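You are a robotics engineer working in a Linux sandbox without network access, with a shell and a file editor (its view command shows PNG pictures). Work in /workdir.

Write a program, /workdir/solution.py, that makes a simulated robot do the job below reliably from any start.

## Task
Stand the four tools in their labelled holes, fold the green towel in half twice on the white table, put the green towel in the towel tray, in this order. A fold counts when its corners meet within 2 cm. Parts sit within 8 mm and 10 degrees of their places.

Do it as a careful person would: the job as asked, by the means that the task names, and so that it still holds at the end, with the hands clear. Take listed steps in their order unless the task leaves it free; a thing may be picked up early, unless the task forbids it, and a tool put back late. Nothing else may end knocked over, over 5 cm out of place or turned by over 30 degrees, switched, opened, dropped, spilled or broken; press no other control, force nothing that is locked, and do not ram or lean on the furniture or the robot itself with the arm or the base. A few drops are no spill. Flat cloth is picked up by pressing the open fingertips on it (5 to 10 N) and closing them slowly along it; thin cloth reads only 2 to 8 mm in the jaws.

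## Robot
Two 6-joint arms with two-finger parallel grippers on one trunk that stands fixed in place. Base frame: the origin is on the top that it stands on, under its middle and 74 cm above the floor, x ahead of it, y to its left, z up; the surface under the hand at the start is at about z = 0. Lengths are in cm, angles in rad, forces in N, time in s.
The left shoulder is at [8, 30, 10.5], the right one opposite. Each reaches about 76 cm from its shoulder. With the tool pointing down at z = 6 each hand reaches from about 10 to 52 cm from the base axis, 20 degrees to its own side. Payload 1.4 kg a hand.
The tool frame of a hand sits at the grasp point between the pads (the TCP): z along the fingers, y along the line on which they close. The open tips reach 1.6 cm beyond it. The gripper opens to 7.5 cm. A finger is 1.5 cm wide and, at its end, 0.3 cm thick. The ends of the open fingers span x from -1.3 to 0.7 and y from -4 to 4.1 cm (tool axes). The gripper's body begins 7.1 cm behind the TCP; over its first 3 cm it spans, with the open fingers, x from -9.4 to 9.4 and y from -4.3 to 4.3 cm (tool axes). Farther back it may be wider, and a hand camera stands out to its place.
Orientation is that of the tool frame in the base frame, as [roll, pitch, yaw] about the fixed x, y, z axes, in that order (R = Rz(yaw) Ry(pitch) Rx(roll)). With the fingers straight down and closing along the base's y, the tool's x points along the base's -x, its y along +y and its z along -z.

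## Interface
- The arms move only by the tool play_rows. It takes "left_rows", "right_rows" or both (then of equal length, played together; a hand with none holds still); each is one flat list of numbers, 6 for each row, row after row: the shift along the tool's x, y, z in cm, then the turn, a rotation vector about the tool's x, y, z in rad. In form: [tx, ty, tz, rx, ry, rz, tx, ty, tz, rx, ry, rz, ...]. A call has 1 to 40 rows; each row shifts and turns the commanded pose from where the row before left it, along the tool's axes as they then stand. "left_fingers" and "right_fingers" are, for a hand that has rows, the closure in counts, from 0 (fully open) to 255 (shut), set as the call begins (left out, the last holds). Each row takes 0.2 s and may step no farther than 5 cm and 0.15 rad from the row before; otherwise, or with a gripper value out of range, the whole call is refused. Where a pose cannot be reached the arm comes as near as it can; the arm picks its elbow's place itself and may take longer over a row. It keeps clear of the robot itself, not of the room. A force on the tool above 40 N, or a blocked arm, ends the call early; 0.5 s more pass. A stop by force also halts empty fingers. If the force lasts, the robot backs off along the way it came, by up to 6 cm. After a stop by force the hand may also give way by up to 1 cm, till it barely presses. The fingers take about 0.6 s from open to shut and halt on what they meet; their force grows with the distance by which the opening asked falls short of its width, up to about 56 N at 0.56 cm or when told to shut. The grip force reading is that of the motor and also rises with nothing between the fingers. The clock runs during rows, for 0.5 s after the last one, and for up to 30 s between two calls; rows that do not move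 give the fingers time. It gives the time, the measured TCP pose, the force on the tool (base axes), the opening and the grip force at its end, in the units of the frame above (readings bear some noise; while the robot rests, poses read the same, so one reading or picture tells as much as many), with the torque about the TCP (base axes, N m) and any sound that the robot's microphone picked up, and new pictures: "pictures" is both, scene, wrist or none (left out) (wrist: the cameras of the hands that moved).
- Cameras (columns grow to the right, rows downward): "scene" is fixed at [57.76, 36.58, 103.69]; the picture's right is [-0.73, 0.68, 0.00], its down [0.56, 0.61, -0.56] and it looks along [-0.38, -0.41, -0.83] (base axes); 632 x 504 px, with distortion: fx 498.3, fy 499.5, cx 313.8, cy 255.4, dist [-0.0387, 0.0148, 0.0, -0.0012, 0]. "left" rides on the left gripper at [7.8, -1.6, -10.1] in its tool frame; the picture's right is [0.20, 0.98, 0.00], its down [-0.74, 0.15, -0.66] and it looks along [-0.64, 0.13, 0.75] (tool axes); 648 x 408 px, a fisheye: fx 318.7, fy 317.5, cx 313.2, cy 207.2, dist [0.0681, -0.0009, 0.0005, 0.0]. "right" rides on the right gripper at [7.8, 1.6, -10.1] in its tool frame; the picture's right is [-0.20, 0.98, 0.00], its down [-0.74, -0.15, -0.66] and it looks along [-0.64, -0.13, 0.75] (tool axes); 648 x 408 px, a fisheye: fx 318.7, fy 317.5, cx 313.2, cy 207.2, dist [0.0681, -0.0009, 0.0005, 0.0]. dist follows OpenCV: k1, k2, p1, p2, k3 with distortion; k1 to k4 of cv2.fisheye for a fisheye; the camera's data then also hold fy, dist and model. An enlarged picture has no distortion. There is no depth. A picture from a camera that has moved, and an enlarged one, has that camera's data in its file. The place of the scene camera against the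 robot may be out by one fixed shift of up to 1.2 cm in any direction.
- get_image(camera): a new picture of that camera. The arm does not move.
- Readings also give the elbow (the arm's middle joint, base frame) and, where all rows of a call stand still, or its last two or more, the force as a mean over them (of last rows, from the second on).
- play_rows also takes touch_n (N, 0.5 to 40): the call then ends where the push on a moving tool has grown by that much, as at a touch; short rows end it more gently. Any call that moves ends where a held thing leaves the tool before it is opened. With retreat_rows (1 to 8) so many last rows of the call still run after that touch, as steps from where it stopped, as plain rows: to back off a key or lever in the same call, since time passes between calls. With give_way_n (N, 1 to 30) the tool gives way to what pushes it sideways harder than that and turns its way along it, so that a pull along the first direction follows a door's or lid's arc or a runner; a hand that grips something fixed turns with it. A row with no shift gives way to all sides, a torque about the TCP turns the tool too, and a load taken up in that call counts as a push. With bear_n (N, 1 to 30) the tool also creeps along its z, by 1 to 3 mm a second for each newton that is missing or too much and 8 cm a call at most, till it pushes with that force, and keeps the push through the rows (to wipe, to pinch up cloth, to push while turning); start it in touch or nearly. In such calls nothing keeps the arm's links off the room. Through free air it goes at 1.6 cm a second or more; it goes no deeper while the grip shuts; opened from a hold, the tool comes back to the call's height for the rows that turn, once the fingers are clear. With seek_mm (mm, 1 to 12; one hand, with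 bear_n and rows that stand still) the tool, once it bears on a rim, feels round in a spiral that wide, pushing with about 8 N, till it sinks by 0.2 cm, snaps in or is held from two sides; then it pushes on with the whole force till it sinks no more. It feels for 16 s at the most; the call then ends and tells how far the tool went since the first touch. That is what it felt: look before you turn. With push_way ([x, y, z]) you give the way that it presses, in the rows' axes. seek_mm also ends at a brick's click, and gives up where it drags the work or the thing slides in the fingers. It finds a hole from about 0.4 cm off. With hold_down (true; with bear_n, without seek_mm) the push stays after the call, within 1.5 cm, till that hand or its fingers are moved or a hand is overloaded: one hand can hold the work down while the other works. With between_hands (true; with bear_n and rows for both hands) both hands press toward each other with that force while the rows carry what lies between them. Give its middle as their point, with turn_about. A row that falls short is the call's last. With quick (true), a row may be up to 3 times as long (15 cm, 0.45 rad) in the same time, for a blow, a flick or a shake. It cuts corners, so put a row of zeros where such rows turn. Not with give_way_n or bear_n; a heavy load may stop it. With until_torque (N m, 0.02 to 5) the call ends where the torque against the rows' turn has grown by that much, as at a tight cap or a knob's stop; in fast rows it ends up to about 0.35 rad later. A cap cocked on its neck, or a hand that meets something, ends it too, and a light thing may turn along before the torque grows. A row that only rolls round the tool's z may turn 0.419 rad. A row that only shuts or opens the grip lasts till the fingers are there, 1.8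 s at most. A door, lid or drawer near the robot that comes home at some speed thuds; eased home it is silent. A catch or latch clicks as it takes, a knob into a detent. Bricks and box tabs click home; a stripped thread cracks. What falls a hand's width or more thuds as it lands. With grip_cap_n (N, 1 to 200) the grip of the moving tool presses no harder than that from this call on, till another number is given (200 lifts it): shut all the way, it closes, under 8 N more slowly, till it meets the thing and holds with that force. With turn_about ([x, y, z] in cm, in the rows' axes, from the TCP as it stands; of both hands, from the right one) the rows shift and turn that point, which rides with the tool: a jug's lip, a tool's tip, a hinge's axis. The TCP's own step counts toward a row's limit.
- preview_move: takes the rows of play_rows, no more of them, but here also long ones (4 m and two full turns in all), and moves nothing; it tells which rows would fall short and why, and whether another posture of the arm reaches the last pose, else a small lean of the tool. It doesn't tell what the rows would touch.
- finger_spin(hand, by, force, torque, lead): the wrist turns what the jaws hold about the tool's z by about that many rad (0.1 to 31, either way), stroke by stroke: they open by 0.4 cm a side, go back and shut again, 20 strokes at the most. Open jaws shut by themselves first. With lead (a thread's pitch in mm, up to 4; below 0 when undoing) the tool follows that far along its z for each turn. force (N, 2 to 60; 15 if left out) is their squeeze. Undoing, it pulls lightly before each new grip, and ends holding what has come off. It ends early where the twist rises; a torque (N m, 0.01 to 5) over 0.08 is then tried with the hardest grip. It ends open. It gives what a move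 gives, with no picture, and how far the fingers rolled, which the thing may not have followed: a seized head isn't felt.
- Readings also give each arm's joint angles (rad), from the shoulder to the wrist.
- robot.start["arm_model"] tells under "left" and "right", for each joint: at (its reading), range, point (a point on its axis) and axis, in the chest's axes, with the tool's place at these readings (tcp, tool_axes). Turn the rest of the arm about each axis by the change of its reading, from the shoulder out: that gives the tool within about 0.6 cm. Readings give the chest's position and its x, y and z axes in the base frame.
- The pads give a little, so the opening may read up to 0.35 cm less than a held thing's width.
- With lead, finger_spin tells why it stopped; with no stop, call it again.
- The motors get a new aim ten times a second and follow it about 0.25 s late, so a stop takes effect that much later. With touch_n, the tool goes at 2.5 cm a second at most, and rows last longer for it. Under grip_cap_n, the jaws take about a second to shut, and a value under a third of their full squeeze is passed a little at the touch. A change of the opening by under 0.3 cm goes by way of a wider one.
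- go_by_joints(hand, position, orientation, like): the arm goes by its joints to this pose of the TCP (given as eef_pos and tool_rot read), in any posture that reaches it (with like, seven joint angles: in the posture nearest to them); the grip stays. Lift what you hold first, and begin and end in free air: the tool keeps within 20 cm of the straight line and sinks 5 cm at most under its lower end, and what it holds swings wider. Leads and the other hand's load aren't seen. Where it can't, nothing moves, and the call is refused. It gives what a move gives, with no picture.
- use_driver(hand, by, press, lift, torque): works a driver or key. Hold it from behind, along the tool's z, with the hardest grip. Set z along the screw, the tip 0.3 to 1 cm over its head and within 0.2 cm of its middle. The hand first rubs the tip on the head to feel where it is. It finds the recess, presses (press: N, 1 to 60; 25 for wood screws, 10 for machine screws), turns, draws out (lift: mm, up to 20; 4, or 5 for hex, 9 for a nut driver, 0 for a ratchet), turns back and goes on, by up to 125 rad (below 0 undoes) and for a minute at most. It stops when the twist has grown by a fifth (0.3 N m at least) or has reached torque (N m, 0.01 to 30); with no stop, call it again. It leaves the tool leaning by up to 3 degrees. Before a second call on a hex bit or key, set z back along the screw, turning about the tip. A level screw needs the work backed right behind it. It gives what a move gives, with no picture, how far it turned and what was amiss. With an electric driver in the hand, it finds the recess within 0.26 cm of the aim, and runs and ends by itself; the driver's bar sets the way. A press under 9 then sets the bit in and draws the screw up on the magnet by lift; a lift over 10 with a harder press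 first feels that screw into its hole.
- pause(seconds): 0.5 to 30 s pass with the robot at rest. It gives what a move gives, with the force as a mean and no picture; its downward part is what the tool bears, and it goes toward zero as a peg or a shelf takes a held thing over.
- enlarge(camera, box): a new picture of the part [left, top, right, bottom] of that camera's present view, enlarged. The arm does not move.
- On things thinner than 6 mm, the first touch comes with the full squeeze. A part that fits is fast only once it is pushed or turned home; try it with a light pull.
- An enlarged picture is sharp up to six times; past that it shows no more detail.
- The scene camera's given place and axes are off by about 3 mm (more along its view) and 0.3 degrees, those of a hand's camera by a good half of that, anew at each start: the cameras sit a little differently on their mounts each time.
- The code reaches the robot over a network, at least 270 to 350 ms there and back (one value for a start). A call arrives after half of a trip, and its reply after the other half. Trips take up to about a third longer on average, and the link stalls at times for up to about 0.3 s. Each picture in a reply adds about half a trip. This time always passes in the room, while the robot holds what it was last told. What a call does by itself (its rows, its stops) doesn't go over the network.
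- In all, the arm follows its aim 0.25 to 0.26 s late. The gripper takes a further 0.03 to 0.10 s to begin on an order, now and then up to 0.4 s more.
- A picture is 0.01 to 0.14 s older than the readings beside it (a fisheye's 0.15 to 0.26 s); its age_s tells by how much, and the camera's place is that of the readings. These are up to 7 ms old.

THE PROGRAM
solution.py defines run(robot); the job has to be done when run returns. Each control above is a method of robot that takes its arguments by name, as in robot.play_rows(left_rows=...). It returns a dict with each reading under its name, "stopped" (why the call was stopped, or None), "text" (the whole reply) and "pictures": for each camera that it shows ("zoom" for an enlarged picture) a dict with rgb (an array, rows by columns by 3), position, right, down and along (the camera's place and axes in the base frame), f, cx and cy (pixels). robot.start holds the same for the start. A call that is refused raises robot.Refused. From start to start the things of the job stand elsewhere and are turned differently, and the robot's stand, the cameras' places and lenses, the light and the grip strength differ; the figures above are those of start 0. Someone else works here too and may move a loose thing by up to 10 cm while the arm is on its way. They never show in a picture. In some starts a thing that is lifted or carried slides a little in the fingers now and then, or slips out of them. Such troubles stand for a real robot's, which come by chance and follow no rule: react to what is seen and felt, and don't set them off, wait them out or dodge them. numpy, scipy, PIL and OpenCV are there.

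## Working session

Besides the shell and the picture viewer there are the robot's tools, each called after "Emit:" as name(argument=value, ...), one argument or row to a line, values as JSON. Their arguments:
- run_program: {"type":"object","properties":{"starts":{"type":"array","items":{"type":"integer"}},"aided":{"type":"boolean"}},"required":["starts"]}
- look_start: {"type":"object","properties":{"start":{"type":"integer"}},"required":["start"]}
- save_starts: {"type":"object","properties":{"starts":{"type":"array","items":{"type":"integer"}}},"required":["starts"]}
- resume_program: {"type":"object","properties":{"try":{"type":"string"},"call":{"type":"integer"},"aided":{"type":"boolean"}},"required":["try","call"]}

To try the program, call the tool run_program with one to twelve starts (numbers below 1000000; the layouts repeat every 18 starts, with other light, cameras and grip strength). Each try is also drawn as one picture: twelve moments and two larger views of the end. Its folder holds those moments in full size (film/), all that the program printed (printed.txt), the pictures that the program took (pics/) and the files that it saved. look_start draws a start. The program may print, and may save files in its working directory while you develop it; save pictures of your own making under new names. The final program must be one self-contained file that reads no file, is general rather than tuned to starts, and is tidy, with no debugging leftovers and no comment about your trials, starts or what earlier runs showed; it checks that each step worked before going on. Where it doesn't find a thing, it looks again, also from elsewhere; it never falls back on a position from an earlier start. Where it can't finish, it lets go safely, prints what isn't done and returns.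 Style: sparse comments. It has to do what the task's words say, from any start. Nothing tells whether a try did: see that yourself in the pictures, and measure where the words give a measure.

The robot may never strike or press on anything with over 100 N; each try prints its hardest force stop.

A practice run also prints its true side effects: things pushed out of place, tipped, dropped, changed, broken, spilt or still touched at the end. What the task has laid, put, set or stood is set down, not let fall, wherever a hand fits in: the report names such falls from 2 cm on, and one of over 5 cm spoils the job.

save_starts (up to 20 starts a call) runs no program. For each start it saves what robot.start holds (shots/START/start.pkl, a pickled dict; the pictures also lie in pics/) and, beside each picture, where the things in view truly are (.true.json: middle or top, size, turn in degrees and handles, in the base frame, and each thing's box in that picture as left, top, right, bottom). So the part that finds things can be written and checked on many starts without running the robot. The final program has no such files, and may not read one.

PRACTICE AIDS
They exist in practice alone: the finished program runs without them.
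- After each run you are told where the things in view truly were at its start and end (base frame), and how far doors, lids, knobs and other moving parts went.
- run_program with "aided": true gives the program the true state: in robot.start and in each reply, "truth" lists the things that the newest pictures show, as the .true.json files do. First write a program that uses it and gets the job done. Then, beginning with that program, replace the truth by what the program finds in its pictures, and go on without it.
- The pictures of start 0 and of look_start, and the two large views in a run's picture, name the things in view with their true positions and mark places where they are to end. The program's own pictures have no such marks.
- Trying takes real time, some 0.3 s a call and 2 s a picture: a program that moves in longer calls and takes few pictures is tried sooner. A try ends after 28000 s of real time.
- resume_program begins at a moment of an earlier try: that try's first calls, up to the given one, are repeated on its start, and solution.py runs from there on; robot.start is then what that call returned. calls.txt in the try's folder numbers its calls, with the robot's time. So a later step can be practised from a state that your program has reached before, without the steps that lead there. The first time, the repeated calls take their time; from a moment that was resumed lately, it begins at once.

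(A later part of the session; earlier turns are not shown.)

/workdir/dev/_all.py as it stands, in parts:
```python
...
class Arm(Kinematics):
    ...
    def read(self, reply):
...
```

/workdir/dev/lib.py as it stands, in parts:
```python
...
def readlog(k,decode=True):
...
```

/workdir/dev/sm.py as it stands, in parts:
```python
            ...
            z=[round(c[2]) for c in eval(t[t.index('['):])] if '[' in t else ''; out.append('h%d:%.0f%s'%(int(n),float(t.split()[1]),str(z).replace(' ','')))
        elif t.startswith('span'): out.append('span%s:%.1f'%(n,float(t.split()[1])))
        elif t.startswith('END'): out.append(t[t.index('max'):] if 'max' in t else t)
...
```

Emit:
run_program(
  starts=[18,19,20,23,24,28,29,30,32,35],
  aided=true,
)

```text
start 18: the program ran to its end; ended at 304 s after 141 calls; force stops 0; side effects: tw towel is still touched; picture: runs/049_start18/film.png
truly, at the start (base frame, cm): plate cleaner bottle middle [26.2, -31.0, 5.8], turned 92.0 degrees; bed glue tube middle [40.9, -28.5, 4.6], turned 108.0 degrees; nozzle needle tube middle [36.2, -41.9, 3.7], turned 69.0 degrees; nozzle brush middle [39.9, -46.7, 1.0], turned -95.0 degrees; green towel middle [26.6, -9.2, 1.6], its own corners [[21.3, -13.7, 0.1], [30.3, -19.5, 1.0], [28.5, 3.7, 0.1], [23.9, 1.1, 0.1]], 24% lying open; white table top [15.5, -14.0, 0.0], turned -90.0 degrees; tray top [28.4, 19.9, 0.4], turned 96.0 degrees; towel tray middle [28.4, 19.9, 1.3], turned 96.0 degrees; red motor plug middle [35.3, 43.8, 0.6], turned -180.0 degrees; blue motor plug middle [40.0, 48.8, 0.6], turned -180.0 degrees; green motor plug middle [25.9, 44.8, 0.6], turned -180.0 degrees; yellow motor plug middle [30.6, 49.8, 0.6], turned -180.0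 degrees
truly, at the end (base frame, cm): plate cleaner bottle middle [15.5, -53.2, 6.2], turned 21.0 degrees; bed glue tube middle [15.5, -48.3, 5.0], turned 38.0 degrees; nozzle needle tube middle [15.5, -43.8, 4.1], turned 18.0 degrees; nozzle brush middle [15.4, -39.3, 6.9], turned -19.0 degrees; green towel middle [29.1, 32.9, 9.5], its own corners [[25.3, 40.1, 3.8], [36.7, 18.5, 0.6], [38.1, 35.9, 0.1], [17.7, 34.7, 14.9]], 24% lying open; white table top [15.5, -14.0, 0.0], turned -90.0 degrees; tray top [28.4, 19.9, 0.4], turned 96.0 degrees; green motor plug middle [25.9, 44.8, 0.6], turned -180.0 degrees; towel tray middle [28.4, 19.9, 1.3], turned 96.0 degrees; red motor plug middle [35.3, 43.8, 0.6], turned -180.0 degrees; blue motor plug middle [40.0, 48.8, 0.6], turned -180.0 degrees; wiring chart middle [-3.4, 66.0, 13.3], turned 90.0 degrees
max 25.0 28.8

start 19: the program ran to its end; ended at 646 s after 311 calls; force stops 0; side effects: none; picture: runs/049_start19/film.png
truly, at the start (base frame, cm): plate cleaner bottle middle [26.2, -37.7, 5.8], turned 55.0 degrees; bed glue tube middle [36.1, -43.5, 4.6], turned 63.0 degrees; nozzle needle tube middle [34.8, -34.1, 3.7], turned 107.0 degrees; nozzle brush middle [30.2, -56.7, 1.0], turned -65.0 degrees; green towel middle [26.6, -9.2, 1.6], its own corners [[21.3, -13.7, 0.1], [30.3, -19.5, 1.0], [28.5, 3.7, 0.1], [23.9, 1.1, 0.1]], 24% lying open; white table top [15.5, -14.0, 0.0], turned -90.0 degrees; tray top [28.8, 22.7, 0.4], turned 92.0 degrees; towel tray middle [28.8, 22.7, 1.3], turned 92.0 degrees; red motor plug middle [35.3, 43.8, 0.6], turned -180.0 degrees; blue motor plug middle [40.0, 48.8, 0.6], turned -180.0 degrees; green motor plug middle [25.9,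 44.8, 0.6], turned -180.0 degrees; yellow motor plug middle [30.6, 49.8, 0.6], turned -180.0 degrees
truly, at the end (base frame, cm): plate cleaner bottle middle [15.5, -53.4, 6.2], turned 5.0 degrees; bed glue tube middle [15.5, -48.4, 5.0], turned 23.0 degrees; nozzle needle tube middle [15.6, -43.9, 4.1], turned 47.0 degrees; nozzle brush middle [15.6, -39.4, 6.9], turned -20.0 degrees; green towel middle [29.3, 23.6, 1.1], its own corners [[39.6, 17.8, 0.5], [39.2, 18.7, 1.2], [37.5, 17.4, 3.6], [34.8, 17.8, 4.5]], 23% lying open; white table top [15.5, -14.0, 0.0], turned -90.0 degrees; tray top [28.8, 22.7, 0.4], turned 92.0 degrees; towel tray middle [28.8, 22.7, 1.3], turned 92.0 degrees; green motor plug middle [25.9, 44.8, 0.6], turned -180.0 degrees; red motor plug middle [35.3, 43.8, 0.6], turned -180.0 degrees; yellow motor plug middle [30.6, 49.8, 0.6], turned -180.0 degrees; blue motor plug middle [40.0, 48.8, 0.6], turned -180.0 degrees; wiring chart middle [-3.4, 66.0, 13.3], turned 90.0 degrees
max 4.8 6.2

start 20: the program ran to its end; ended at 377 s after 175 calls; force stops 0; side effects: tw towel is still touched; picture: runs/049_start20/film.png
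truly, at the start (base frame, cm): plate cleaner bottle middle [38.6, -26.3, 5.8], turned 109.0 degrees; bed glue tube middle [33.1, -35.1, 4.6], turned 111.0 degrees; nozzle needle tube middle [38.6, -40.3, 3.7], turned 83.0 degrees; nozzle brush middle [32.1, -53.7, 1.0], turned -82.0 degrees; green towel middle [26.6, -9.2, 1.6], its own corners [[21.3, -13.7, 0.1], [30.3, -19.5, 1.0], [28.5, 3.7, 0.1], [23.9, 1.1, 0.1]], 24% lying open; white table top [15.5, -14.0, 0.0], turned -90.0 degrees; tray top [31.0, 21.3, 0.4], turned 87.0 degrees; towel tray middle [31.0, 21.3, 1.3], turned 87.0 degrees; red motor plug middle [35.3, 43.8, 0.6], turned -180.0 degrees; blue motor plug middle [40.0, 48.8, 0.6], turned -180.0 degrees; green motor plug middle [25.9, 44.8, 0.6], turned -180.0 degrees; yellow motor plug middle [30.6, 49.8, 0.6], turned -180.0 degrees
truly, at the end (base frame, cm): plate cleaner bottle middle [15.6, -53.4, 6.2], turned 40.0 degrees; bed glue tube middle [15.5, -48.4, 5.0], turned 61.0 degrees; nozzle needle tube middle [15.6, -43.9, 4.1], turned 34.0 degrees; nozzle brush middle [15.6, -39.3, 6.9], turned -19.0 degrees; green towel middle [3.5, 9.3, 9.3], its own corners [[14.8, 11.5, 1.2], [5.4, 0.9, 3.0], [3.7, 16.3, 16.1], [12.0, 8.2, 0.1]], 17% lying open; white table top [15.5, -14.0, 0.0], turned -90.0 degrees; tray top [31.0, 21.3, 0.4], turned 87.0 degrees; towel tray middle [31.0, 21.3, 1.3], turned 87.0 degrees; green motor plug middle [25.9, 44.8, 0.6], turned -180.0 degrees
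max 15.5 20.3

start 23: the program ran to its end; ended at 602 s after 287 calls; force stops 0; side effects: none; picture: runs/049_start23/film.png
truly, at the start (base frame, cm): plate cleaner bottle middle [28.3, -34.4, 5.8], turned 105.0 degrees; bed glue tube middle [26.8, -28.8, 4.6], turned 83.0 degrees; nozzle needle tube middle [25.1, -40.9, 3.7], turned 64.0 degrees; nozzle brush middle [40.3, -41.1, 1.0], turned -110.0 degrees; green towel middle [26.6, -9.2, 1.6], its own corners [[21.3, -13.7, 0.1], [30.3, -19.5, 1.0], [28.5, 3.7, 0.1], [23.9, 1.1, 0.1]], 24% lying open; tray top [32.7, 21.3, 0.4], turned 97.0 degrees; towel tray middle [32.7, 21.3, 1.3], turned 97.0 degrees; red motor plug middle [35.3, 43.8, 0.6], turned -180.0 degrees; blue motor plug middle [40.0, 48.8, 0.6], turned -180.0 degrees; green motor plug middle [25.9, 44.8, 0.6], turned -180.0 degrees; yellow motor plug middle [30.6, 49.8, 0.6], turned -180.0 degrees
truly, at the end (base frame, cm): plate cleaner bottle middle [15.6, -53.3, 6.2], turned 45.0 degrees; bed glue tube middle [15.5, -48.4, 5.0], turned -28.0 degrees; nozzle needle tube middle [15.5, -43.9, 4.1], turned 31.0 degrees; nozzle brush middle [15.6, -39.3, 6.9], turned -19.0 degrees; green towel middle [22.5, -16.6, 0.4], its own corners [[5.0, 1.7, 0.5], [33.8, -0.9, 0.1], [21.0, -31.7, 0.1], [36.5, -20.5, 0.3]], 58% lying open; white table top [15.5, -14.0, 0.0], turned -90.0 degrees; tray top [32.7, 21.3, 0.4], turned 97.0 degrees; towel tray middle [32.7, 21.3, 1.3], turned 97.0 degrees; green motor plug middle [25.9, 44.8, 0.6], turned -180.0 degrees; red motor plug middle [35.3, 43.8, 0.6], turned -180.0 degrees; yellow motor plug middle [30.6, 49.8, 0.6], turned -180.0 degrees; blue motor plug middle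 [40.0, 48.8, 0.6], turned -180.0 degrees; wiring chart middle [-3.4, 66.0, 13.3], turned 90.0 degrees
max 38.5 38.5

start 24: the program ran to its end; ended at 605 s after 306 calls; force stops 0; side effects: none; picture: runs/049_start24/film.png
truly, at the start (base frame, cm): plate cleaner bottle middle [28.0, -38.0, 5.8], turned 69.0 degrees; bed glue tube middle [23.9, -26.7, 4.6], turned 115.0 degrees; nozzle needle tube middle [29.0, -44.7, 3.7], turned 59.0 degrees; nozzle brush middle [36.1, -51.3, 1.0], turned -88.0 degrees; green towel middle [26.6, -9.2, 1.6], its own corners [[21.3, -13.7, 0.1], [30.3, -19.5, 1.0], [28.5, 3.7, 0.1], [23.9, 1.1, 0.1]], 24% lying open; white table top [15.5, -14.0, 0.0], turned -90.0 degrees; tray top [32.5, 20.6, 0.4], turned 94.0 degrees; towel tray middle [32.5, 20.6, 1.3], turned 94.0 degrees; red motor plug middle [35.3, 43.8, 0.6], turned -180.0 degrees; blue motor plug middle [40.0, 48.8, 0.6], turned -180.0 degrees; green motor plug middle [25.9, 44.8, 0.6], turned -180.0 degrees; yellow motor plug middle [30.6, 49.8, 0.6], turned -180.0 degrees
truly, at the end (base frame, cm): plate cleaner bottle middle [15.5, -53.4, 6.2], turned 19.0 degrees; bed glue tube middle [15.4, -48.3, 5.0], turned 47.0 degrees; nozzle needle tube middle [15.5, -43.8, 4.1], turned 28.0 degrees; nozzle brush middle [16.0, -39.3, 6.9], turned -17.0 degrees; green towel middle [33.4, 20.2, 1.1], its own corners [[41.6, 13.2, 2.0], [38.9, 16.2, 4.3], [43.8, 15.3, 0.5], [44.1, 14.7, 0.5]], 25% lying open; white table top [15.5, -14.0, 0.0], turned -90.0 degrees; tray top [32.5, 20.6, 0.4], turned 94.0 degrees; towel tray middle [32.5, 20.6, 1.3], turned 94.0 degrees; green motor plug middle [25.9, 44.8, 0.6], turned -180.0 degrees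; red motor plug middle [35.3, 43.8, 0.6], turned -180.0 degrees; yellow motor plug middle [30.6, 49.8, 0.6], turned -180.0 degrees; blue motor plug middle [40.0, 48.8, 0.6], turned -180.0 degrees; wiring chart middle [-3.4, 66.0, 13.3], turned 90.0 degrees
max 5.4 6.6

start 28: the program ran to its end; ended at 393 s after 176 calls; force stops 0; side effects: none; picture: runs/049_start28/film.png
truly, at the start (base frame, cm): plate cleaner bottle middle [37.9, -27.9, 5.8], turned 121.0 degrees; bed glue tube middle [37.0, -39.8, 4.6], turned 82.0 degrees; nozzle needle tube middle [33.6, -35.2, 3.7], turned 78.0 degrees; nozzle brush middle [28.9, -53.0, 1.0], turned -109.0 degrees; green towel middle [26.6, -9.2, 1.6], its own corners [[21.3, -13.7, 0.1], [30.3, -19.5, 1.0], [28.5, 3.7, 0.1], [23.9, 1.1, 0.1]], 24% lying open; tray top [31.5, 18.1, 0.4], turned 83.0 degrees; towel tray middle [31.5, 18.1, 1.3], turned 83.0 degrees; red motor plug middle [35.3, 43.8, 0.6], turned -180.0 degrees; blue motor plug middle [40.0, 48.8, 0.6], turned -180.0 degrees; green motor plug middle [25.9, 44.8, 0.6], turned -180.0 degrees; yellow motor plug middle [30.6, 49.8, 0.6], turned -180.0 degrees
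truly, at the end (base frame, cm): plate cleaner bottle middle [15.5, -53.4, 6.2], turned 47.0 degrees; bed glue tube middle [15.4, -48.4, 5.0], turned 32.0 degrees; nozzle needle tube middle [15.5, -43.9, 4.1], turned 29.0 degrees; nozzle brush middle [15.2, -39.6, 6.9], turned -19.0 degrees; green towel middle [25.3, -18.3, 0.6], its own corners [[40.5, -4.4, 0.9], [12.1, 2.0, 0.1], [36.4, -25.0, 0.1], [24.5, -39.9, 0.4]], 61% lying open; white table top [15.5, -14.0, 0.0], turned -90.0 degrees; tray top [31.5, 18.1, 0.4], turned 83.0 degrees; green motor plug middle [25.9, 44.8, 0.6], turned -180.0 degrees; towel tray middle [31.5, 18.1, 1.3], turned 83.0 degrees; red motor plug middle [35.3, 43.8, 0.6], turned -180.0 degrees; yellow motor plug middle [30.6, 49.8, 0.6], turned -180.0 degrees; blue motor plug middle [40.0, 48.8, 0.6], turned -180.0 degrees; wiring chart middle [-3.4, 66.0, 13.3], turned 90.0 degrees
max 43.7 43.7

start 29: the program ran to its end; ended at 626 s after 290 calls; force stops 0; side effects: none; picture: runs/049_start29/film.png
truly, at the start (base frame, cm): plate cleaner bottle middle [26.9, -33.2, 5.8], turned 92.0 degrees; bed glue tube middle [44.4, -32.7, 4.6], turned 79.0 degrees; nozzle needle tube middle [27.9, -41.3, 3.7], turned 116.0 degrees; nozzle brush middle [40.1, -43.4, 1.0], turned -89.0 degrees; green towel middle [26.6, -9.2, 1.6], its own corners [[21.3, -13.7, 0.1], [30.3, -19.5, 1.0], [28.5, 3.7, 0.1], [23.9, 1.1, 0.1]], 24% lying open; white table top [15.5, -14.0, 0.0], turned -90.0 degrees; tray top [27.2, 22.0, 0.4], turned 96.0 degrees; towel tray middle [27.2, 22.0, 1.3], turned 96.0 degrees; red motor plug middle [35.3, 43.8, 0.6], turned -180.0 degrees; blue motor plug middle [40.0, 48.8, 0.6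], turned -180.0 degrees; green motor plug middle [25.9, 44.8, 0.6], turned -180.0 degrees; yellow motor plug middle [30.6, 49.8, 0.6], turned -180.0 degrees
truly, at the end (base frame, cm): plate cleaner bottle middle [15.6, -53.2, 6.2], turned 32.0 degrees; bed glue tube middle [15.6, -48.4, 5.0], turned 19.0 degrees; nozzle needle tube middle [15.5, -43.8, 4.1], turned 76.0 degrees; nozzle brush middle [15.6, -39.4, 6.9], turned -18.0 degrees; green towel middle [26.0, -15.6, 0.4], its own corners [[19.0, 7.8, 0.3], [40.6, -9.4, 0.1], [19.2, -36.1, 1.5], [40.1, -18.1, 0.3]], 51% lying open; white table top [15.5, -14.0, 0.0], turned -90.0 degrees; tray top [27.2, 22.0, 0.4], turned 96.0 degrees; towel tray middle [27.2, 22.0, 1.3], turned 96.0 degrees; green motor plug middle [25.9, 44.8, 0.6], turned -180.0 degrees; red motor plug middle [35.3, 43.8, 0.6], turned -180.0 degrees; yellow motor plug middle [30.6, 49.8, 0.6], turned -180.0 degrees; blue motor plug middle [40.0, 48.8, 0.6], turned -180.0 degrees; wiring chart middle [-3.4, 66.0, 13.3], turned 90.0 degrees
max 43.9 43.9

start 30: the program ran to its end; ended at 607 s after 303 calls; force stops 0; side effects: none; picture: runs/049_start30/film.png
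truly, at the start (base frame, cm): plate cleaner bottle middle [34.2, -33.8, 5.8], turned 108.0 degrees; bed glue tube middle [27.8, -39.8, 4.6], turned 67.0 degrees; nozzle needle tube middle [25.1, -47.4, 3.7], turned 95.0 degrees; nozzle brush middle [38.8, -44.0, 1.0], turned -125.0 degrees; green towel middle [26.6, -9.2, 1.6], its own corners [[21.3, -13.7, 0.1], [30.3, -19.5, 1.0], [28.5, 3.7, 0.1], [23.9, 1.1, 0.1]], 24% lying open; white table top [15.5, -14.0, 0.0], turned -90.0 degrees; tray top [29.1, 18.9, 0.4], turned 104.0 degrees; red motor plug middle [35.3, 43.8, 0.6], turned -180.0 degrees; towel tray middle [29.1, 18.9, 1.3], turned 104.0 degrees; blue motor plug middle [40.0, 48.8, 0.6], turned -180.0 degrees; green motor plug middle [25.9, 44.8, 0.6], turned -180.0 degrees; yellow motor plug middle [30.6, 49.8, 0.6], turned -180.0 degrees
truly, at the end (base frame, cm): plate cleaner bottle middle [15.5, -53.2, 6.2], turned 49.0 degrees; bed glue tube middle [15.5, -48.4, 5.0], turned 27.0 degrees; nozzle needle tube middle [15.5, -43.8, 4.1], turned 65.0 degrees; nozzle brush middle [15.5, -39.4, 6.9], turned -20.0 degrees; green towel middle [29.8, 18.3, 1.1], its own corners [[37.3, 14.5, 4.6], [36.5, 15.3, 4.9], [40.8, 17.8, 1.1], [41.8, 16.2, 0.6]], 25% lying open; white table top [15.5, -14.0, 0.0], turned -90.0 degrees; tray top [29.1, 18.9, 0.4], turned 104.0 degrees; towel tray middle [29.1, 18.9, 1.3], turned 104.0 degrees; green motor plug middle [25.9, 44.8, 0.6], turned -180.0 degrees; red motor plug middle [35.3, 43.8, 0.6], turned -180.0 degrees; yellow motor plug middle [30.6, 49.8, 0.6], turned -180.0 degrees; blue motor plug middle [40.0, 48.8, 0.6], turned -180.0 degrees; wiring chart middle [-3.4, 66.0, 13.3], turned 90.0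 degrees
max 5.4 6.9

start 32: the program ran to its end; ended at 624 s after 296 calls; force stops 0; side effects: none; picture: runs/049_start32/film.png
truly, at the start (base frame, cm): plate cleaner bottle middle [37.1, -25.9, 5.8], turned 52.0 degrees; bed glue tube middle [30.2, -39.2, 4.6], turned 114.0 degrees; nozzle needle tube middle [27.2, -45.1, 3.7], turned 86.0 degrees; nozzle brush middle [29.5, -51.6, 1.0], turned -87.0 degrees; green towel middle [26.6, -9.2, 1.6], its own corners [[21.3, -13.7, 0.1], [30.3, -19.5, 1.0], [28.5, 3.7, 0.1], [23.9, 1.1, 0.1]], 24% lying open; white table top [15.5, -14.0, 0.0], turned -90.0 degrees; tray top [32.7, 19.7, 0.4], turned 108.0 degrees; towel tray middle [32.7, 19.7, 1.3], turned 108.0 degrees; red motor plug middle [35.3, 43.8, 0.6], turned -180.0 degrees; blue motor plug middle [40.0, 48.8, 0.6], turned -180.0 degrees; green motor plug middle [25.9, 44.8, 0.6], turned -180.0 degrees; yellow motor plug middle [30.6, 49.8, 0.6], turned -180.0 degrees
truly, at the end (base frame, cm): plate cleaner bottle middle [15.5, -53.3, 6.2], turned -29.0 degrees; bed glue tube middle [15.4, -48.5, 5.0], turned 75.0 degrees; nozzle needle tube middle [15.4, -43.8, 4.1], turned 57.0 degrees; nozzle brush middle [15.6, -39.4, 6.9], turned -20.0 degrees; green towel middle [31.0, -18.4, 0.4], its own corners [[20.8, 3.8, 0.6], [46.6, -4.2, 0.1], [36.4, -41.9, 0.1], [34.2, -25.5, 0.4]], 69% lying open; white table top [15.5, -14.0, 0.0], turned -90.0 degrees; tray top [32.7, 19.7, 0.4], turned 108.0 degrees; towel tray middle [32.7, 19.7, 1.3], turned 108.0 degrees; green motor plug middle [25.9, 44.8, 0.6], turned -180.0 degrees; red motor plug middle [35.3, 43.8, 0.6], turned -180.0 degrees; yellow motor plug middle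 [30.6, 49.8, 0.6], turned -180.0 degrees; blue motor plug middle [40.0, 48.8, 0.6], turned -180.0 degrees; wiring chart middle [-3.4, 66.0, 13.3], turned 90.0 degrees
max 48.3 48.3

start 35: the program ran to its end; ended at 803 s after 381 calls; force stops 0; side effects: none; picture: runs/049_start35/film.png
truly, at the start (base frame, cm): plate cleaner bottle middle [31.2, -25.8, 5.8], turned 72.0 degrees; bed glue tube middle [25.0, -35.5, 4.6], turned 62.0 degrees; nozzle needle tube middle [30.0, -38.6, 3.7], turned 63.0 degrees; nozzle brush middle [27.7, -53.5, 1.0], turned -52.0 degrees; green towel middle [26.6, -9.2, 1.6], its own corners [[21.3, -13.7, 0.1], [30.3, -19.5, 1.0], [28.5, 3.7, 0.1], [23.9, 1.1, 0.1]], 24% lying open; white table top [15.5, -14.0, 0.0], turned -90.0 degrees; tray top [27.1, 19.1, 0.4], turned 98.0 degrees; red motor plug middle [35.3, 43.8, 0.6], turned -180.0 degrees; towel tray middle [27.1, 19.1, 1.3], turned 98.0 degrees; blue motor plug middle [40.0, 48.8, 0.6], turned -180.0 degrees; green motor plug middle [25.9, 44.8, 0.6], turned -180.0 degrees; yellow motor plug middle [30.6, 49.8, 0.6], turned -180.0 degrees
truly, at the end (base frame, cm): plate cleaner bottle middle [15.5, -53.3, 6.2], turned -9.0 degrees; bed glue tube middle [15.5, -48.3, 5.0], turned 10.0 degrees; nozzle needle tube middle [15.5, -43.8, 4.1], turned 13.0 degrees; nozzle brush middle [16.0, -38.9, 6.9], turned -20.0 degrees; green towel middle [25.7, -18.3, 0.6], its own corners [[28.0, -37.2, 0.3], [43.0, -25.1, 0.1], [17.0, 3.8, 0.5], [28.8, -4.7, 1.6]], 47% lying open; white table top [15.5, -14.0, 0.0], turned -90.0 degrees; tray top [27.2, 19.5, 0.4], turned 97.0 degrees; towel tray middle [27.2, 19.5, 1.3], turned 97.0 degrees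; green motor plug middle [25.9, 44.8, 0.6], turned -180.0 degrees; red motor plug middle [35.3, 43.8, 0.6], turned -180.0 degrees; yellow motor plug middle [30.6, 49.8, 0.6], turned -180.0 degrees; wiring chart middle [-3.4, 66.0, 13.3], turned 90.0 degrees
max 42.4 42.5
```

```bash
cd /workdir && python3 - <<'E'
s=open('dev/sm.py').read()
s=s.replace("        elif t.startswith('span')","        elif t.startswith('caught'): out.append('c%s:%s'%(n,t.split()[1]))\n        elif t.startswith('span')")
open('dev/sm.py','w').write(s)
E
python3 dev/sm.py 49; sed -n '/== lay_by_diag/,$p' runs/049_start18/notes.txt | head -22 | cut -c1-250
```

```text
18: @86 DIAGONAL g.14 c123:3.22 span126:45.2 @136 DIAGONAL <the towel is no longer as it was> @141 DIAGONAL max 25.0 28.8 real time 396 cpu 16
19: @107 DIAGONAL g.19 c132:0.17 span135:42.4 @145 EDGE g.4,.25 @182 EDGE g.48,.14 @220 FOLD_ONCE g.26,.22 @263 FOLD_TWICE g.56 @288 PUT_AWAY g.76 @311 LIES_IN_TRAY max 4.8 6.2 real time 896 cpu 27
20: @104 DIAGONAL g.19 <no clear way for the left hand> @128 DIAGONAL g.23 c160:2.73 span163:39.6 @175 DIAGONAL max 15.5 20.3 real time 502 cpu 18
23: @102 DIAGONAL g.18 c137:0.00 c154:1.41 span157:47.2 @167 EDGE <the towel is no longer as it was> @185 EDGE <the towel is no longer as it was> @204 EDGE <the towel is no longer as it was> @224 EDGE <the towel is no longer as it was> @242 DIAGONAL g.33 c274:0.14 span277:37.8 @287 DIAGONAL max 38.5 38.5 real time 791 cpu 26
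24: @83 DIAGONAL g.18 c113:0.19 span116:47.5 @126 EDGE g.29,.01 <the right hand does not hold the towel> @150 EDGE g.26,.02 <the right hand does not hold the towel> @171 EDGE g.28,.21 @209 FOLD_ONCE g.22,.2 @255 FOLD_TWICE g.33 @280 PUT_AWAY g.42 @306 LIES_IN_TRAY max 5.4 6.6 real time 873 cpu 27
28: @97 DIAGONAL g.1 c123:0.16 <the right hand does not hold the towel> @133 DIAGONAL g.23 c163:0.18 span166:41.1 @176 DIAGONAL max 43.7 43.7 real time 494 cpu 17
29: @85 DIAGONAL g.19 c115:0.81 span118:45.0 @128 DIAGONAL g.21 c159:3.17 span162:40.3 @172 EDGE g.28,.44 @207 EDGE g.24,.3 @246 EDGE g.35,.27 @282 EDGE <the towel is out of reach> @290 DIAGONAL max 43.9 43.9 real time 926 cpu 24
30: @87 DIAGONAL g.13 c109:3.25 span112:43.9 @122 EDGE g.01,.03 <the left hand does not hold the towel> @144 EDGE g.36,.03 <the right hand does not hold the towel> @167 EDGE g.3,.25 @201 FOLD_ONCE g.23,.21 @248 FOLD_TWICE g.62 @276 PUT_AWAY g.75 @303 LIES_IN_TRAY max 5.4 6.9 real time 890 cpu 28
32: @97 DIAGONAL g.19 c126:2.88 span129:40.7 @139 DIAGONAL g.35 c169:0.00 c181:0.20 span184:38.5 @194 EDGE g.3,.2 @233 EDGE g.23,.23 <no clear way for the right hand> @254 EDGE g.28,.29 <no clear way for the right hand> @276 EDGE g.2,.23 <no clear way for the right hand> @296 DIAGONAL max 48.3 48.3 real time 832 cpu 25
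35: @99 DIAGONAL g.18 c120:0.19 span123:43.8 @133 EDGE g.44,.19 @174 EDGE g.22,.01 <the right hand does not hold the towel> @193 EDGE g.22,.01 <the right hand does not hold the towel> @213 EDGE g.27,.21 <no clear way for the right hand> @238 DIAGONAL g.26 c273:0.14 span276:43.2 @286 EDGE g.22,.28 <no clear way for the right hand> @309 EDGE g.34,.23 <no clear way for the right hand> @334 EDGE g.22,.25 <no clear way for the right hand> @358 EDGE g.26,.24 <no clear way for the right hand> @381 DIAGONAL max 42.4 42.5 real time 1033 cpu 34
[86 176s] == lay_by_diagonal [1, 1, 1, 0, 0, 0]
[88 183s] match [ 0.8 -0.9] 0.892
[98 197s] match [ 1.1 -1.5] 0.874
[99 204s] shut [('right', 4.23, ([-0.22,  0.71]), (-0.097), (0.008))]
[101 207s] gripped [0.14] [[21.3, -13.8, 0.1], [29.7, -20.3, 1.3], [28.5, 3.7, 0.1], [23.9, 1.1, 0.1]]
[106 222s] sighted [ 29.48 -18.54  19.02] 29.503 [[28.9, -18.1, 35.1], [28.8, -19.4, 59.0], [28.9, -16.2, 25.6], [29.2, -17.5, 16.5]]
[110 228s] sighted [ 29.64 -19.47  18.8 ] 30.166 [[28.7, -18.2, 35.1], [28.8, -19.4, 59.0], [28.7, -16.3, 25.6], [29.0, -17.7, 16.5]]
[116 245s] sighted [ 30.52 -23.77  15.82] 34.383 [[30.5, -23.4, 33.8], [28.4, -18.0, 60.0], [28.4, -20.1, 24.0], [30.4, -22.5, 13.0]]
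[118 248s] near [ 30.03 -24.07  15.21] [[30.6, -23.3, 33.8], [28.4, -18.0, 60.0], [28.1, -20.5, 24.0], [30.5, -22.9, 13.0]]
[121 252s] around [[30.9, -25.7, 16.7]] [[30.4, -23.2, 33.9], [28.4, -18.0, 60.0], [29.1, -22.2, 24.0], [30.9, -25.6, 13.3]]
[123 255s] caught 3.22 [[30.9, -25.8, 16.7]] [[32.2, -23.6, 34.1], [28.4, -18.0, 60.0], [29.8, -23.7, 24.3], [30.2, -26.2, 13.2]]
[126 270s] span 45.224 [[43.1, -7.4, 16.2], [49.5, -33.3, 27.9], [39.9, -5.1, 6.2], [40.0, 7.7, 24.9]]
[127 272s] hanging [3.2, 0.16] [[44.4, -9.6, 13.8], [50.1, -36.2, 23.7], [40.4, -7.8, 3.4], [39.7, 7.7, 21.3]]
[136 290s] 327 [([12.3, 35.3], 47), ([36.5, 14.6], 89), ([38.3, 33.8], 52)] ([[29.2, 39.5, 4.7], [36.7, 14.3, 0.6], [38.3, 34.1, 0.1], [20.5, 31.9, 13.9]], 0.24, 27.0)
[136 290s] == lay_by_edge [1, 1, 0, 0, 0, 0]
[136 290s] flaps []
[136 290s] == lay_by_diagonal [2, 1, 0, 0, 0, 0]
[138 297s] match [ 3.9 -0.2] 0.692
Trying again: the towel is no longer as it was
[141 301s] 243 [([16.9, 35.2], 60), ([36.4, 18.8], 87), ([37.8, 35.3], 52)] ([[25.2, 40.0, 3.8], [36.7, 18.5, 0.6], [38.1, 35.9, 0.1], [17.7, 34.7, 14.9]], 0.24, 26.6)
[141 301s] == lay_by_diagonal [3, 0, 0, 0, 0, 0]
STOPPED
```

```bash
cd /workdir && python3 dev/lm.py 4 380 full 48_18 89 49_18 118 121 123 49_19 127 130 132 49_30 107 109 49_24 111 113 49_32 126 >/dev/null; python3 dev/lm.py 4 380 full 49_18 116 118 121 123 49_19 127 130 132 49_32 126 49_30 107 109 49_24 111 113; python3 - <<'E'
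exec(open('/workdir/dev/lib.py').read())
for s,n in ((18,122),(30,108),(19,131)):
    L=readlog((49,s),False)
    print(s,[(e[0],e[3].get('left_gripper_width'),e[3].get('left_finger_force')) for e in L[n-2:n+14] if 'left_gripper_width' in e[3]])
    if s==18: print(L[n][2],L[n][3]['text'][:600])
E
```

```text
18 [(120, 7.5, 0.0), (122, 3.22, 56.5), (124, 3.22, 56.4), (125, 3.22, 55.4), (126, 3.2, 54.7), (127, 3.2, 55.5), (129, 3.2, 55.3), (130, 3.2, 55.8), (131, 4.49, 0.1), (132, 4.49, 0.0), (133, 4.49, 0.0), (134, 4.49, 0.1)]
{'grip_cap_n': 200, 'left_rows': [0.0, 0.0, 0.0, 0.0, 0.0, 0.0], 'left_fingers': 255} clock: 255.1
left_eef_pos: [30.2, -24.38, 17.19]
left_tool_rot: [-3.131, 1.4, 2.046]
left_ft_force: [-0.7, -0.2, 0.0]
left_mean force: [-0.63, 0.65, 0.39]
left_torque: [0.0, -0.04, 0.0]
left_gripper_width: 3.22
left_finger_force: 56.5
left_joint angles: [1.168, 0.429, 0.0, 1.74, -0.428, 1.632, 0.012]
left_elbow: [11.39, 17.98, 34.5]
right_eef_pos: [28.4, -18.91, 60.63]
right_tool_rot: [-1.548, -0.017, -0.907]
right_ft_force: [0.0, 0.6, -1.8]
right_mean force: [-0.33, 0.35, -1.49]
right_torque: [0.1, 0.03, -0.02]
right_gripper_width: 0.16
right_finger_force: 55.8
right_joint angles: [0.578, -0.
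30 [(106, 7.48, 0.1), (108, 3.25, 55.4), (110, 3.25, 55.5), (111, 3.25, 55.3), (112, 3.25, 55.4), (113, 3.25, 56.0), (115, 3.25, 56.5), (116, 3.25, 55.4), (117, 4.54, 0.0), (118, 4.54, 0.0), (119, 4.54, 0.0), (120, 4.54, 0.1)]
19 [(129, 7.52, 0.0), (131, 0.17, 47.7), (133, 0.17, 48.0), (134, 0.17, 48.4), (135, 0.17, 47.8), (136, 0.17, 47.6), (138, 0.17, 48.2), (139, 0.17, 48.2), (140, 4.52, 0.0), (141, 4.52, 0.0), (142, 4.52, 0.0), (143, 4.52, 0.0)]
```

View /workdir/v/m.png

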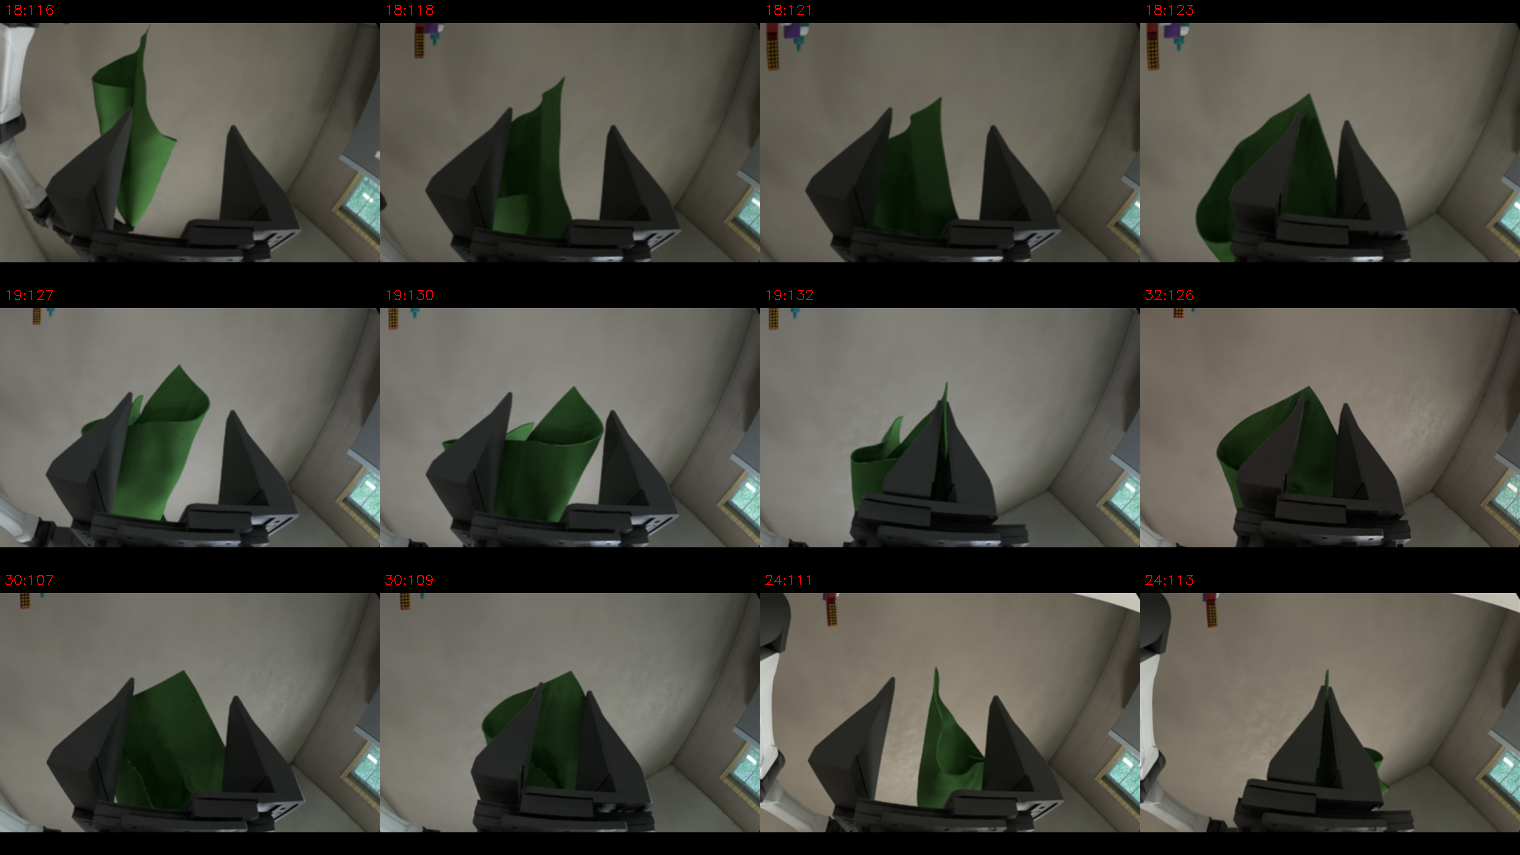

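```bash
cd /workdir; for s in 19 24 30; do echo "--- $s"; sed -n '/== fold_once \[[1-9], [0-9], [1-9]/,$p' runs/049_start$s/notes.txt | tac | sed '/== fold_once/q' | tac | grep -v "match\|  crease" | cut -c1-235; done
```

```text
--- 19
[220 467s] == fold_once [1, 2, 2, 0, 0, 0]
[234 498s] shut [('left', 0.26, ([0.12, 0.03]), (0.452), (0.017)), ('right', 0.24, ([ 0.51, -0.1 ]), (0.242), (-0.035))]
[236 500s] gripped [0.26, 0.22] [[23.0, 5.7, 0.1], [37.4, 0.8, 0.1], [34.0, -37.8, 0.3], [35.7, -30.5, 0.4]]
[237 505s] hanging [0.26, 0.22] [[51.7, 3.5, -0.9], [56.6, 2.2, 23.0], [56.6, -36.3, 23.4], [57.3, -34.6, -2.7]]
[240 511s] 1113 [([18.6, -38.1], 97), ([43.8, -34.3], 99), ([42.7, 4.5], 92), ([14.6, 3.7], 59)] ([[42.8, 4.7, 0.1], [24.5, 3.3, 9.4], [25.1, -35.8, 11.0], [44.0, -34.6, 0.3]], 0.67, 12.1)
[252 526s] pressed [[41.1, 2.7, 0.5], [40.6, -31.8, 0.5]] [[44.9, 5.6, 0.1], [42.6, 5.1, 0.3], [40.3, -33.7, 0.2], [43.1, -34.0, 0.2]]
[255 530s] spread [[40.9, 2.9, 0.5], [40.0, -31.9, 0.5]] [[45.0, 5.6, 0.1], [43.5, 5.2, 0.8], [41.1, -33.9, 0.1], [43.6, -34.1, 0.2]]
[259 534s] lifted [[41.3, 2.9, 6.0], [40.5, -31.9, 6.0]] [[45.0, 5.6, 0.1], [43.8, 5.2, 0.3], [42.3, -34.0, 0.4], [43.6, -34.0, 0.2]]
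[263 545s] 591 [([29.1, -33.9], 87), ([43.5, -33.7], 102), ([44.9, 5.4], 92), ([30.4, 5.6], 92)] ([[45.0, 5.6, 0.1], [43.8, 5.2, 0.3], [42.3, -34.0, 0.4], [43.6, -34.0, 0.2]], 0.51, 1.7)
[263 545s] == fold_twice [1, 2, 2, 1, 0, 0]
[263 545s] strip? [14.92 40.06  0.  ] 0.988 [14.54 14.47] (([-1.2, -0.4,  0.2]), ([-1.3,  0. ,  0.2]), ([ -1.4, -39.6,   0.1]), 'max 39.7 39.7')
[273 568s] shut [('right', 1.27, ([-0.13, -0.12]), (-0.198), (0.0))]
[275 571s] gripped [0.56] [[45.5, 3.8, 0.1], [44.3, 3.3, 0.3], [42.7, -32.2, 2.8], [42.2, -34.4, 1.2]]
[277 574s] far end [45.17  3.88 30.15  4.16] [[45.5, 3.8, 0.1], [44.3, 3.3, 0.3], [42.9, -18.2, 17.0], [42.8, -20.6, 15.5]]
[283 582s] crease [19.26 19.03] [([39.47,  0.68,  1.9 ])] [[45.4, 4.3, 0.1], [44.5, 4.0, 0.3], [44.0, 0.1, 3.7], [44.0, -2.5, 2.5]]
[288 591s] 301 [([29.8, -14.8], 98), ([44.5, -15.4], 95), ([45.3, 4.0], 93), ([31.0, 4.7], 91)] ([[45.4, 4.3, 0.1], [44.4, 4.0, 0.3], [44.8, 0.3, 3.6], [44.5, -0.4, 4.3]], 0.26, 4.3)
[288 591s] == put_away [1, 2, 2, 1, 1, 0]
[288 591s] pack? [15.45 19.81  0.  ] 0.983 rel [[0.6, 2.2, -2.0], [-0.4, 1.9, -1.8], [0.0, -1.8, 1.5], [-0.3, -2.4, 2.2]] max 4.8 6.4
[297 615s] shut [('left', 1.51, ([ 0.12, -0.07]), (0.153), (-0.052))]
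[299 618s] gripped [0.76] [[44.2, 3.1, 0.4], [43.7, 2.4, 1.9], [42.8, 1.7, 4.1], [44.1, -0.2, 2.5]]
[299 618s] held [[44.2, 3.1, 0.4], [43.7, 2.4, 1.9], [42.8, 1.7, 4.1], [44.1, -0.2, 2.5]]
[303 629s] hanging [0.6] [[20.2, 17.4, 19.8], [19.1, 18.0, 20.3], [17.4, 18.7, 21.8], [15.7, 17.6, 19.4]]
[311 644s] 277 [([19.5, 16.6], 95), ([39.3, 17.9], 76), ([37.7, 28.1], 118), ([18.9, 31.3], 91)] ([[39.6, 17.8, 0.5], [39.2, 18.7, 1.2], [37.5, 17.4, 3.6], [34.8, 17.8, 4.5]], 0.23, 4.5)
[311 644s] == lies_in_tray [1, 2, 2, 1, 1, 1]
[311 644s] tray? [10.24  9.66  0.  ] [20.11 15.46  0.  ] 0.889 rel [[1.8, -0.1, -2.0], [1.4, 0.8, -1.3], [-0.3, -0.5, 1.2], [-3.0, -0.1, 2.0]] max 4.8 6.2
END rel [[1.8, -0.1, -2.0], [1.4, 0.8, -1.3], [-0.3, -0.5, 1.2], [-3.0, -0.1, 2.0]] max 4.8 6.2 real time 896 cpu 27
--- 24
[209 425s] == fold_once [1, 3, 1, 0, 0, 0]
[225 457s] shut [('left', 0.26, ([-0.17, -0.01]), (0.129), (-0.008)), ('right', 0.29, ([ 0.16, -0.18]), (0.264), (-0.061))]
[227 460s] gripped [0.22, 0.2] [[44.0, -27.2, 0.3], [23.5, -38.6, 2.7], [35.5, -4.5, 0.3], [25.9, 7.1, 0.1]]
[228 466s] hanging [0.22, 0.2] [[57.0, -35.8, 23.6], [53.0, -33.9, -1.5], [51.8, 4.1, 1.2], [55.9, 2.1, 25.7]]
[231 472s] 1047 [([17.0, -35.2], 58), ([44.9, -34.3], 93), ([41.6, 4.4], 98), ([20.4, 5.5], 94)] ([[25.4, -35.6, 11.1], [44.9, -34.5, 0.1], [41.7, 4.5, 0.1], [24.4, 2.6, 9.5]], 0.69, 12.3)
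[244 486s] pressed [[38.8, 2.9, 0.3], [42.0, -32.8, 0.4]] [[42.1, -34.4, 0.2], [45.0, -34.4, 0.5], [41.8, 4.5, 0.1], [40.5, 4.2, 0.3]]
[247 489s] spread [[39.0, 2.9, 0.2], [41.5, -32.9, 0.4]] [[43.3, -34.4, 0.2], [45.1, -34.4, 0.1], [41.3, 4.6, 0.1], [41.6, 4.7, 0.2]]
[251 493s] lifted [[38.9, 2.9, 5.4], [41.8, -32.7, 5.8]] [[43.6, -34.3, 0.9], [45.1, -34.4, 0.1], [41.3, 4.6, 0.1], [41.6, 4.7, 0.3]]
[255 503s] 589 [([31.2, -35.5], 98), ([45.0, -34.2], 98), ([41.3, 4.6], 101), ([27.1, 4.0], 83)] ([[43.6, -34.3, 0.9], [45.1, -34.4, 0.1], [41.3, 4.6, 0.1], [41.6, 4.7, 0.3]], 0.51, 1.9)
[255 503s] == fold_twice [1, 3, 1, 1, 0, 0]
[255 503s] strip? [15.07 39.95  0.  ] 0.978 [14.11 14.45] (([ 1.5, -0.1, -0.8]), ([-0.3, -0.1, -0.2]), ([-2. , 39. , -0.6]), 'max 39.3 39.3')
[265 525s] shut [('right', 1.27, ([-0.18, -0.13]), (-0.218), (0.0))]
[267 528s] gripped [0.33] [[44.2, -33.1, 1.2], [43.3, -34.1, 0.9], [41.9, 2.7, 0.1], [42.2, 2.7, 0.3]]
[269 531s] far end [41.78  3.14 27.14  1.67] [[42.7, -19.3, 15.4], [41.7, -20.4, 15.1], [41.9, 2.7, 0.1], [42.1, 2.6, 0.3]]
[275 538s] crease [18.9  19.76] [([37.17, -0.34,  1.86])] [[42.2, -1.4, 2.3], [41.1, -2.8, 2.4], [41.3, 4.0, 0.1], [41.4, 4.1, 0.3]]
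[280 547s] 301 [([30.8, -17.3], 99), ([45.3, -14.8], 93), ([41.2, 4.1], 107), ([27.1, 2.0], 83)] ([[42.2, 2.1, 1.9], [40.2, 0.9, 3.2], [41.3, 4.0, 0.1], [41.4, 4.1, 0.2]], 0.26, 3.3)
[280 547s] == put_away [1, 3, 1, 1, 1, 0]
[280 547s] pack? [15.49 20.11  0.  ] 0.968 rel [[0.9, -0.7, 0.6], [-1.1, -1.9, 1.9], [0.0, 1.2, -1.2], [0.1, 1.3, -1.2]] max 3.4 4.5
[292 572s] shut [('left', 1.61, ([-0.32, -0.1 ]), (0.159), (-0.052))]
[294 574s] gripped [0.42] [[42.6, 1.1, 1.7], [40.4, 0.8, 2.8], [39.5, 3.3, 2.4], [39.9, 3.5, 2.8]]
[294 574s] held [[42.6, 1.1, 1.7], [40.4, 0.8, 2.8], [39.5, 3.3, 2.4], [39.9, 3.5, 2.8]]
[298 585s] hanging [0.43] [[21.0, 12.1, 19.2], [20.5, 14.4, 21.0], [28.3, 16.4, 18.6], [24.8, 14.2, 21.1]]
[306 603s] 290 [([23.5, 14.1], 97), ([43.7, 15.0], 95), ([42.9, 27.6], 92), ([23.5, 28.6], 95)] ([[41.6, 13.2, 2.0], [38.9, 16.2, 4.3], [43.8, 15.3, 0.5], [44.1, 14.7, 0.5]], 0.25, 4.6)
[306 603s] == lies_in_tray [1, 3, 1, 1, 1, 1]
[306 603s] tray? [10.96  9.05  0.  ] [20.37 15.2   0.  ] 0.937 rel [[-0.5, -1.7, 0.2], [-3.2, 1.3, 2.5], [1.7, 0.4, -1.3], [2.0, -0.2, -1.3]] max 5.4 6.6
END rel [[-0.5, -1.7, 0.2], [-3.2, 1.3, 2.5], [1.7, 0.4, -1.3], [2.0, -0.2, -1.3]] max 5.4 6.6 real time 873 cpu 27
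--- 30
[201 421s] == fold_once [1, 3, 1, 0, 0, 0]
[218 454s] shut [('left', 0.23, ([-0.4 ,  0.06]), (0.111), (-0.035)), ('right', 0.3, ([ 0.08, -0.09]), (0.032), (-0.008))]
[220 458s] gripped [0.23, 0.21] [[43.6, -31.9, 0.4], [23.3, -36.2, 2.1], [24.8, 1.8, 0.3], [36.4, 6.7, 0.1]]
[221 463s] hanging [0.23, 0.2] [[56.7, -36.8, 24.7], [55.4, -36.0, -0.9], [52.6, 2.6, 1.0], [55.6, 1.9, 24.8]]
[224 468s] 1214 [([13.1, -33.8], 65), ([44.5, -35.5], 104), ([42.8, 2.4], 102), ([17.6, 7.3], 95)] ([[26.0, -36.5, 11.3], [44.8, -35.9, 1.0], [42.8, 2.7, 0.1], [24.3, 2.0, 9.5]], 0.69, 12.5)
[237 484s] pressed [[39.7, 1.5, 0.4], [41.5, -33.7, 0.2]] [[41.9, -35.5, 0.4], [44.9, -35.9, 0.9], [42.8, 2.7, 0.1], [41.1, 2.7, 0.3]]
[240 487s] spread [[39.6, 1.7, 0.3], [41.4, -33.7, 0.2]] [[43.4, -35.6, 0.3], [45.1, -36.1, 0.2], [42.9, 2.7, 0.1], [42.4, 3.0, 0.5]]
[244 491s] lifted [[39.9, 1.5, 5.8], [41.3, -33.7, 5.5]] [[43.7, -35.8, 0.3], [45.1, -36.1, 0.1], [42.8, 2.7, 0.1], [42.4, 3.0, 0.3]]
[248 501s] 593 [([30.4, -36.6], 93), ([45.0, -35.9], 93), ([42.9, 2.5], 109), ([28.3, 3.2], 81)] ([[43.7, -35.8, 0.3], [45.1, -36.1, 0.1], [42.8, 2.7, 0.1], [42.4, 3.0, 0.3]], 0.51, 1.3)
[248 501s] == fold_twice [1, 3, 1, 1, 0, 0]
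[248 501s] strip? [15.1  40.24  0.  ] 0.976 [14.21 14.52] (([ 1.4, -0.3, -0.2]), ([ 0.4, -0.3, -0.2]), ([-1.3, 38.8,  0. ]), 'max 39.2 39.2')
[261 527s] shut [('right', 1.27, ([-0.12, -0.18]), (-0.139), (0.008))]
[263 530s] gripped [0.62] [[43.5, -34.5, 2.7], [43.5, -36.6, 1.2], [42.9, 1.7, 0.1], [42.5, 2.0, 0.3]]
[265 533s] far end [43.15  1.69 28.3   1.12] [[42.9, -20.5, 16.4], [42.8, -22.7, 15.2], [43.0, 1.2, 0.1], [42.6, 1.5, 0.3]]
[271 541s] crease [19.39 19.77] [([38.08, -2.56,  1.98])] [[42.4, -3.1, 3.5], [42.8, -4.9, 2.2], [43.1, 1.9, 0.1], [42.8, 2.3, 0.3]]
[276 550s] 305 [([29.6, -17.7], 107), ([44.3, -16.9], 99), ([42.6, 2.2], 106), ([28.6, 2.0], 84)] ([[42.4, -1.2, 4.0], [42.5, -2.4, 4.3], [43.1, 1.9, 0.1], [42.7, 2.2, 0.3]], 0.26, 4.3)
[276 550s] == put_away [1, 3, 1, 1, 1, 0]
[276 550s] pack? [15.66 20.22  0.  ] 0.962 rel [[-0.3, -1.3, 1.8], [-0.2, -2.5, 2.1], [0.4, 1.8, -2.1], [0.0, 2.1, -1.9]] max 4.6 6.1
[289 576s] shut [('left', 1.47, ([ 0.16, -0.23]), (0.360), (-0.087))]
[291 579s] gripped [0.75] [[41.0, 0.2, 4.4], [39.2, -0.1, 4.4], [41.1, 2.7, 0.8], [41.2, 3.1, 0.9]]
[291 579s] held [[41.0, 0.2, 4.4], [39.2, -0.1, 4.4], [41.1, 2.7, 0.8], [41.2, 3.1, 0.9]]
[295 590s] hanging [0.41] [[18.7, 11.5, 23.2], [18.5, 12.8, 22.7], [22.1, 9.9, 17.0], [22.7, 11.9, 21.7]]
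[303 604s] 299 [([23.3, 9.0], 107), ([41.5, 16.6], 88), ([35.7, 29.2], 93), ([18.2, 23.4], 98)] ([[37.3, 14.5, 4.6], [36.5, 15.3, 4.9], [40.8, 17.8, 1.1], [41.8, 16.2, 0.6]], 0.25, 4.9)
[303 604s] == lies_in_tray [1, 3, 1, 1, 1, 1]
[303 604s] tray? [11.46  9.33  0.  ] [20.35 16.16  0.  ] 0.909 rel [[-1.8, -1.4, 1.8], [-2.6, -0.6, 2.1], [1.7, 1.9, -1.7], [2.7, 0.2, -2.2]] max 5.4 6.9
END rel [[-1.8, -1.4, 1.8], [-2.6, -0.6, 2.1], [1.7, 1.9, -1.7], [2.7, 0.2, -2.2]] max 5.4 6.9 real time 890 cpu 28
```

```bash
cd /workdir; python3 dev/lm.py 4 380 49_19 145 182 220 263 49_24 126 150 171 209 49_30 122 144 167 201 49_35 133 174 213 238
```

```text
(no output)
```

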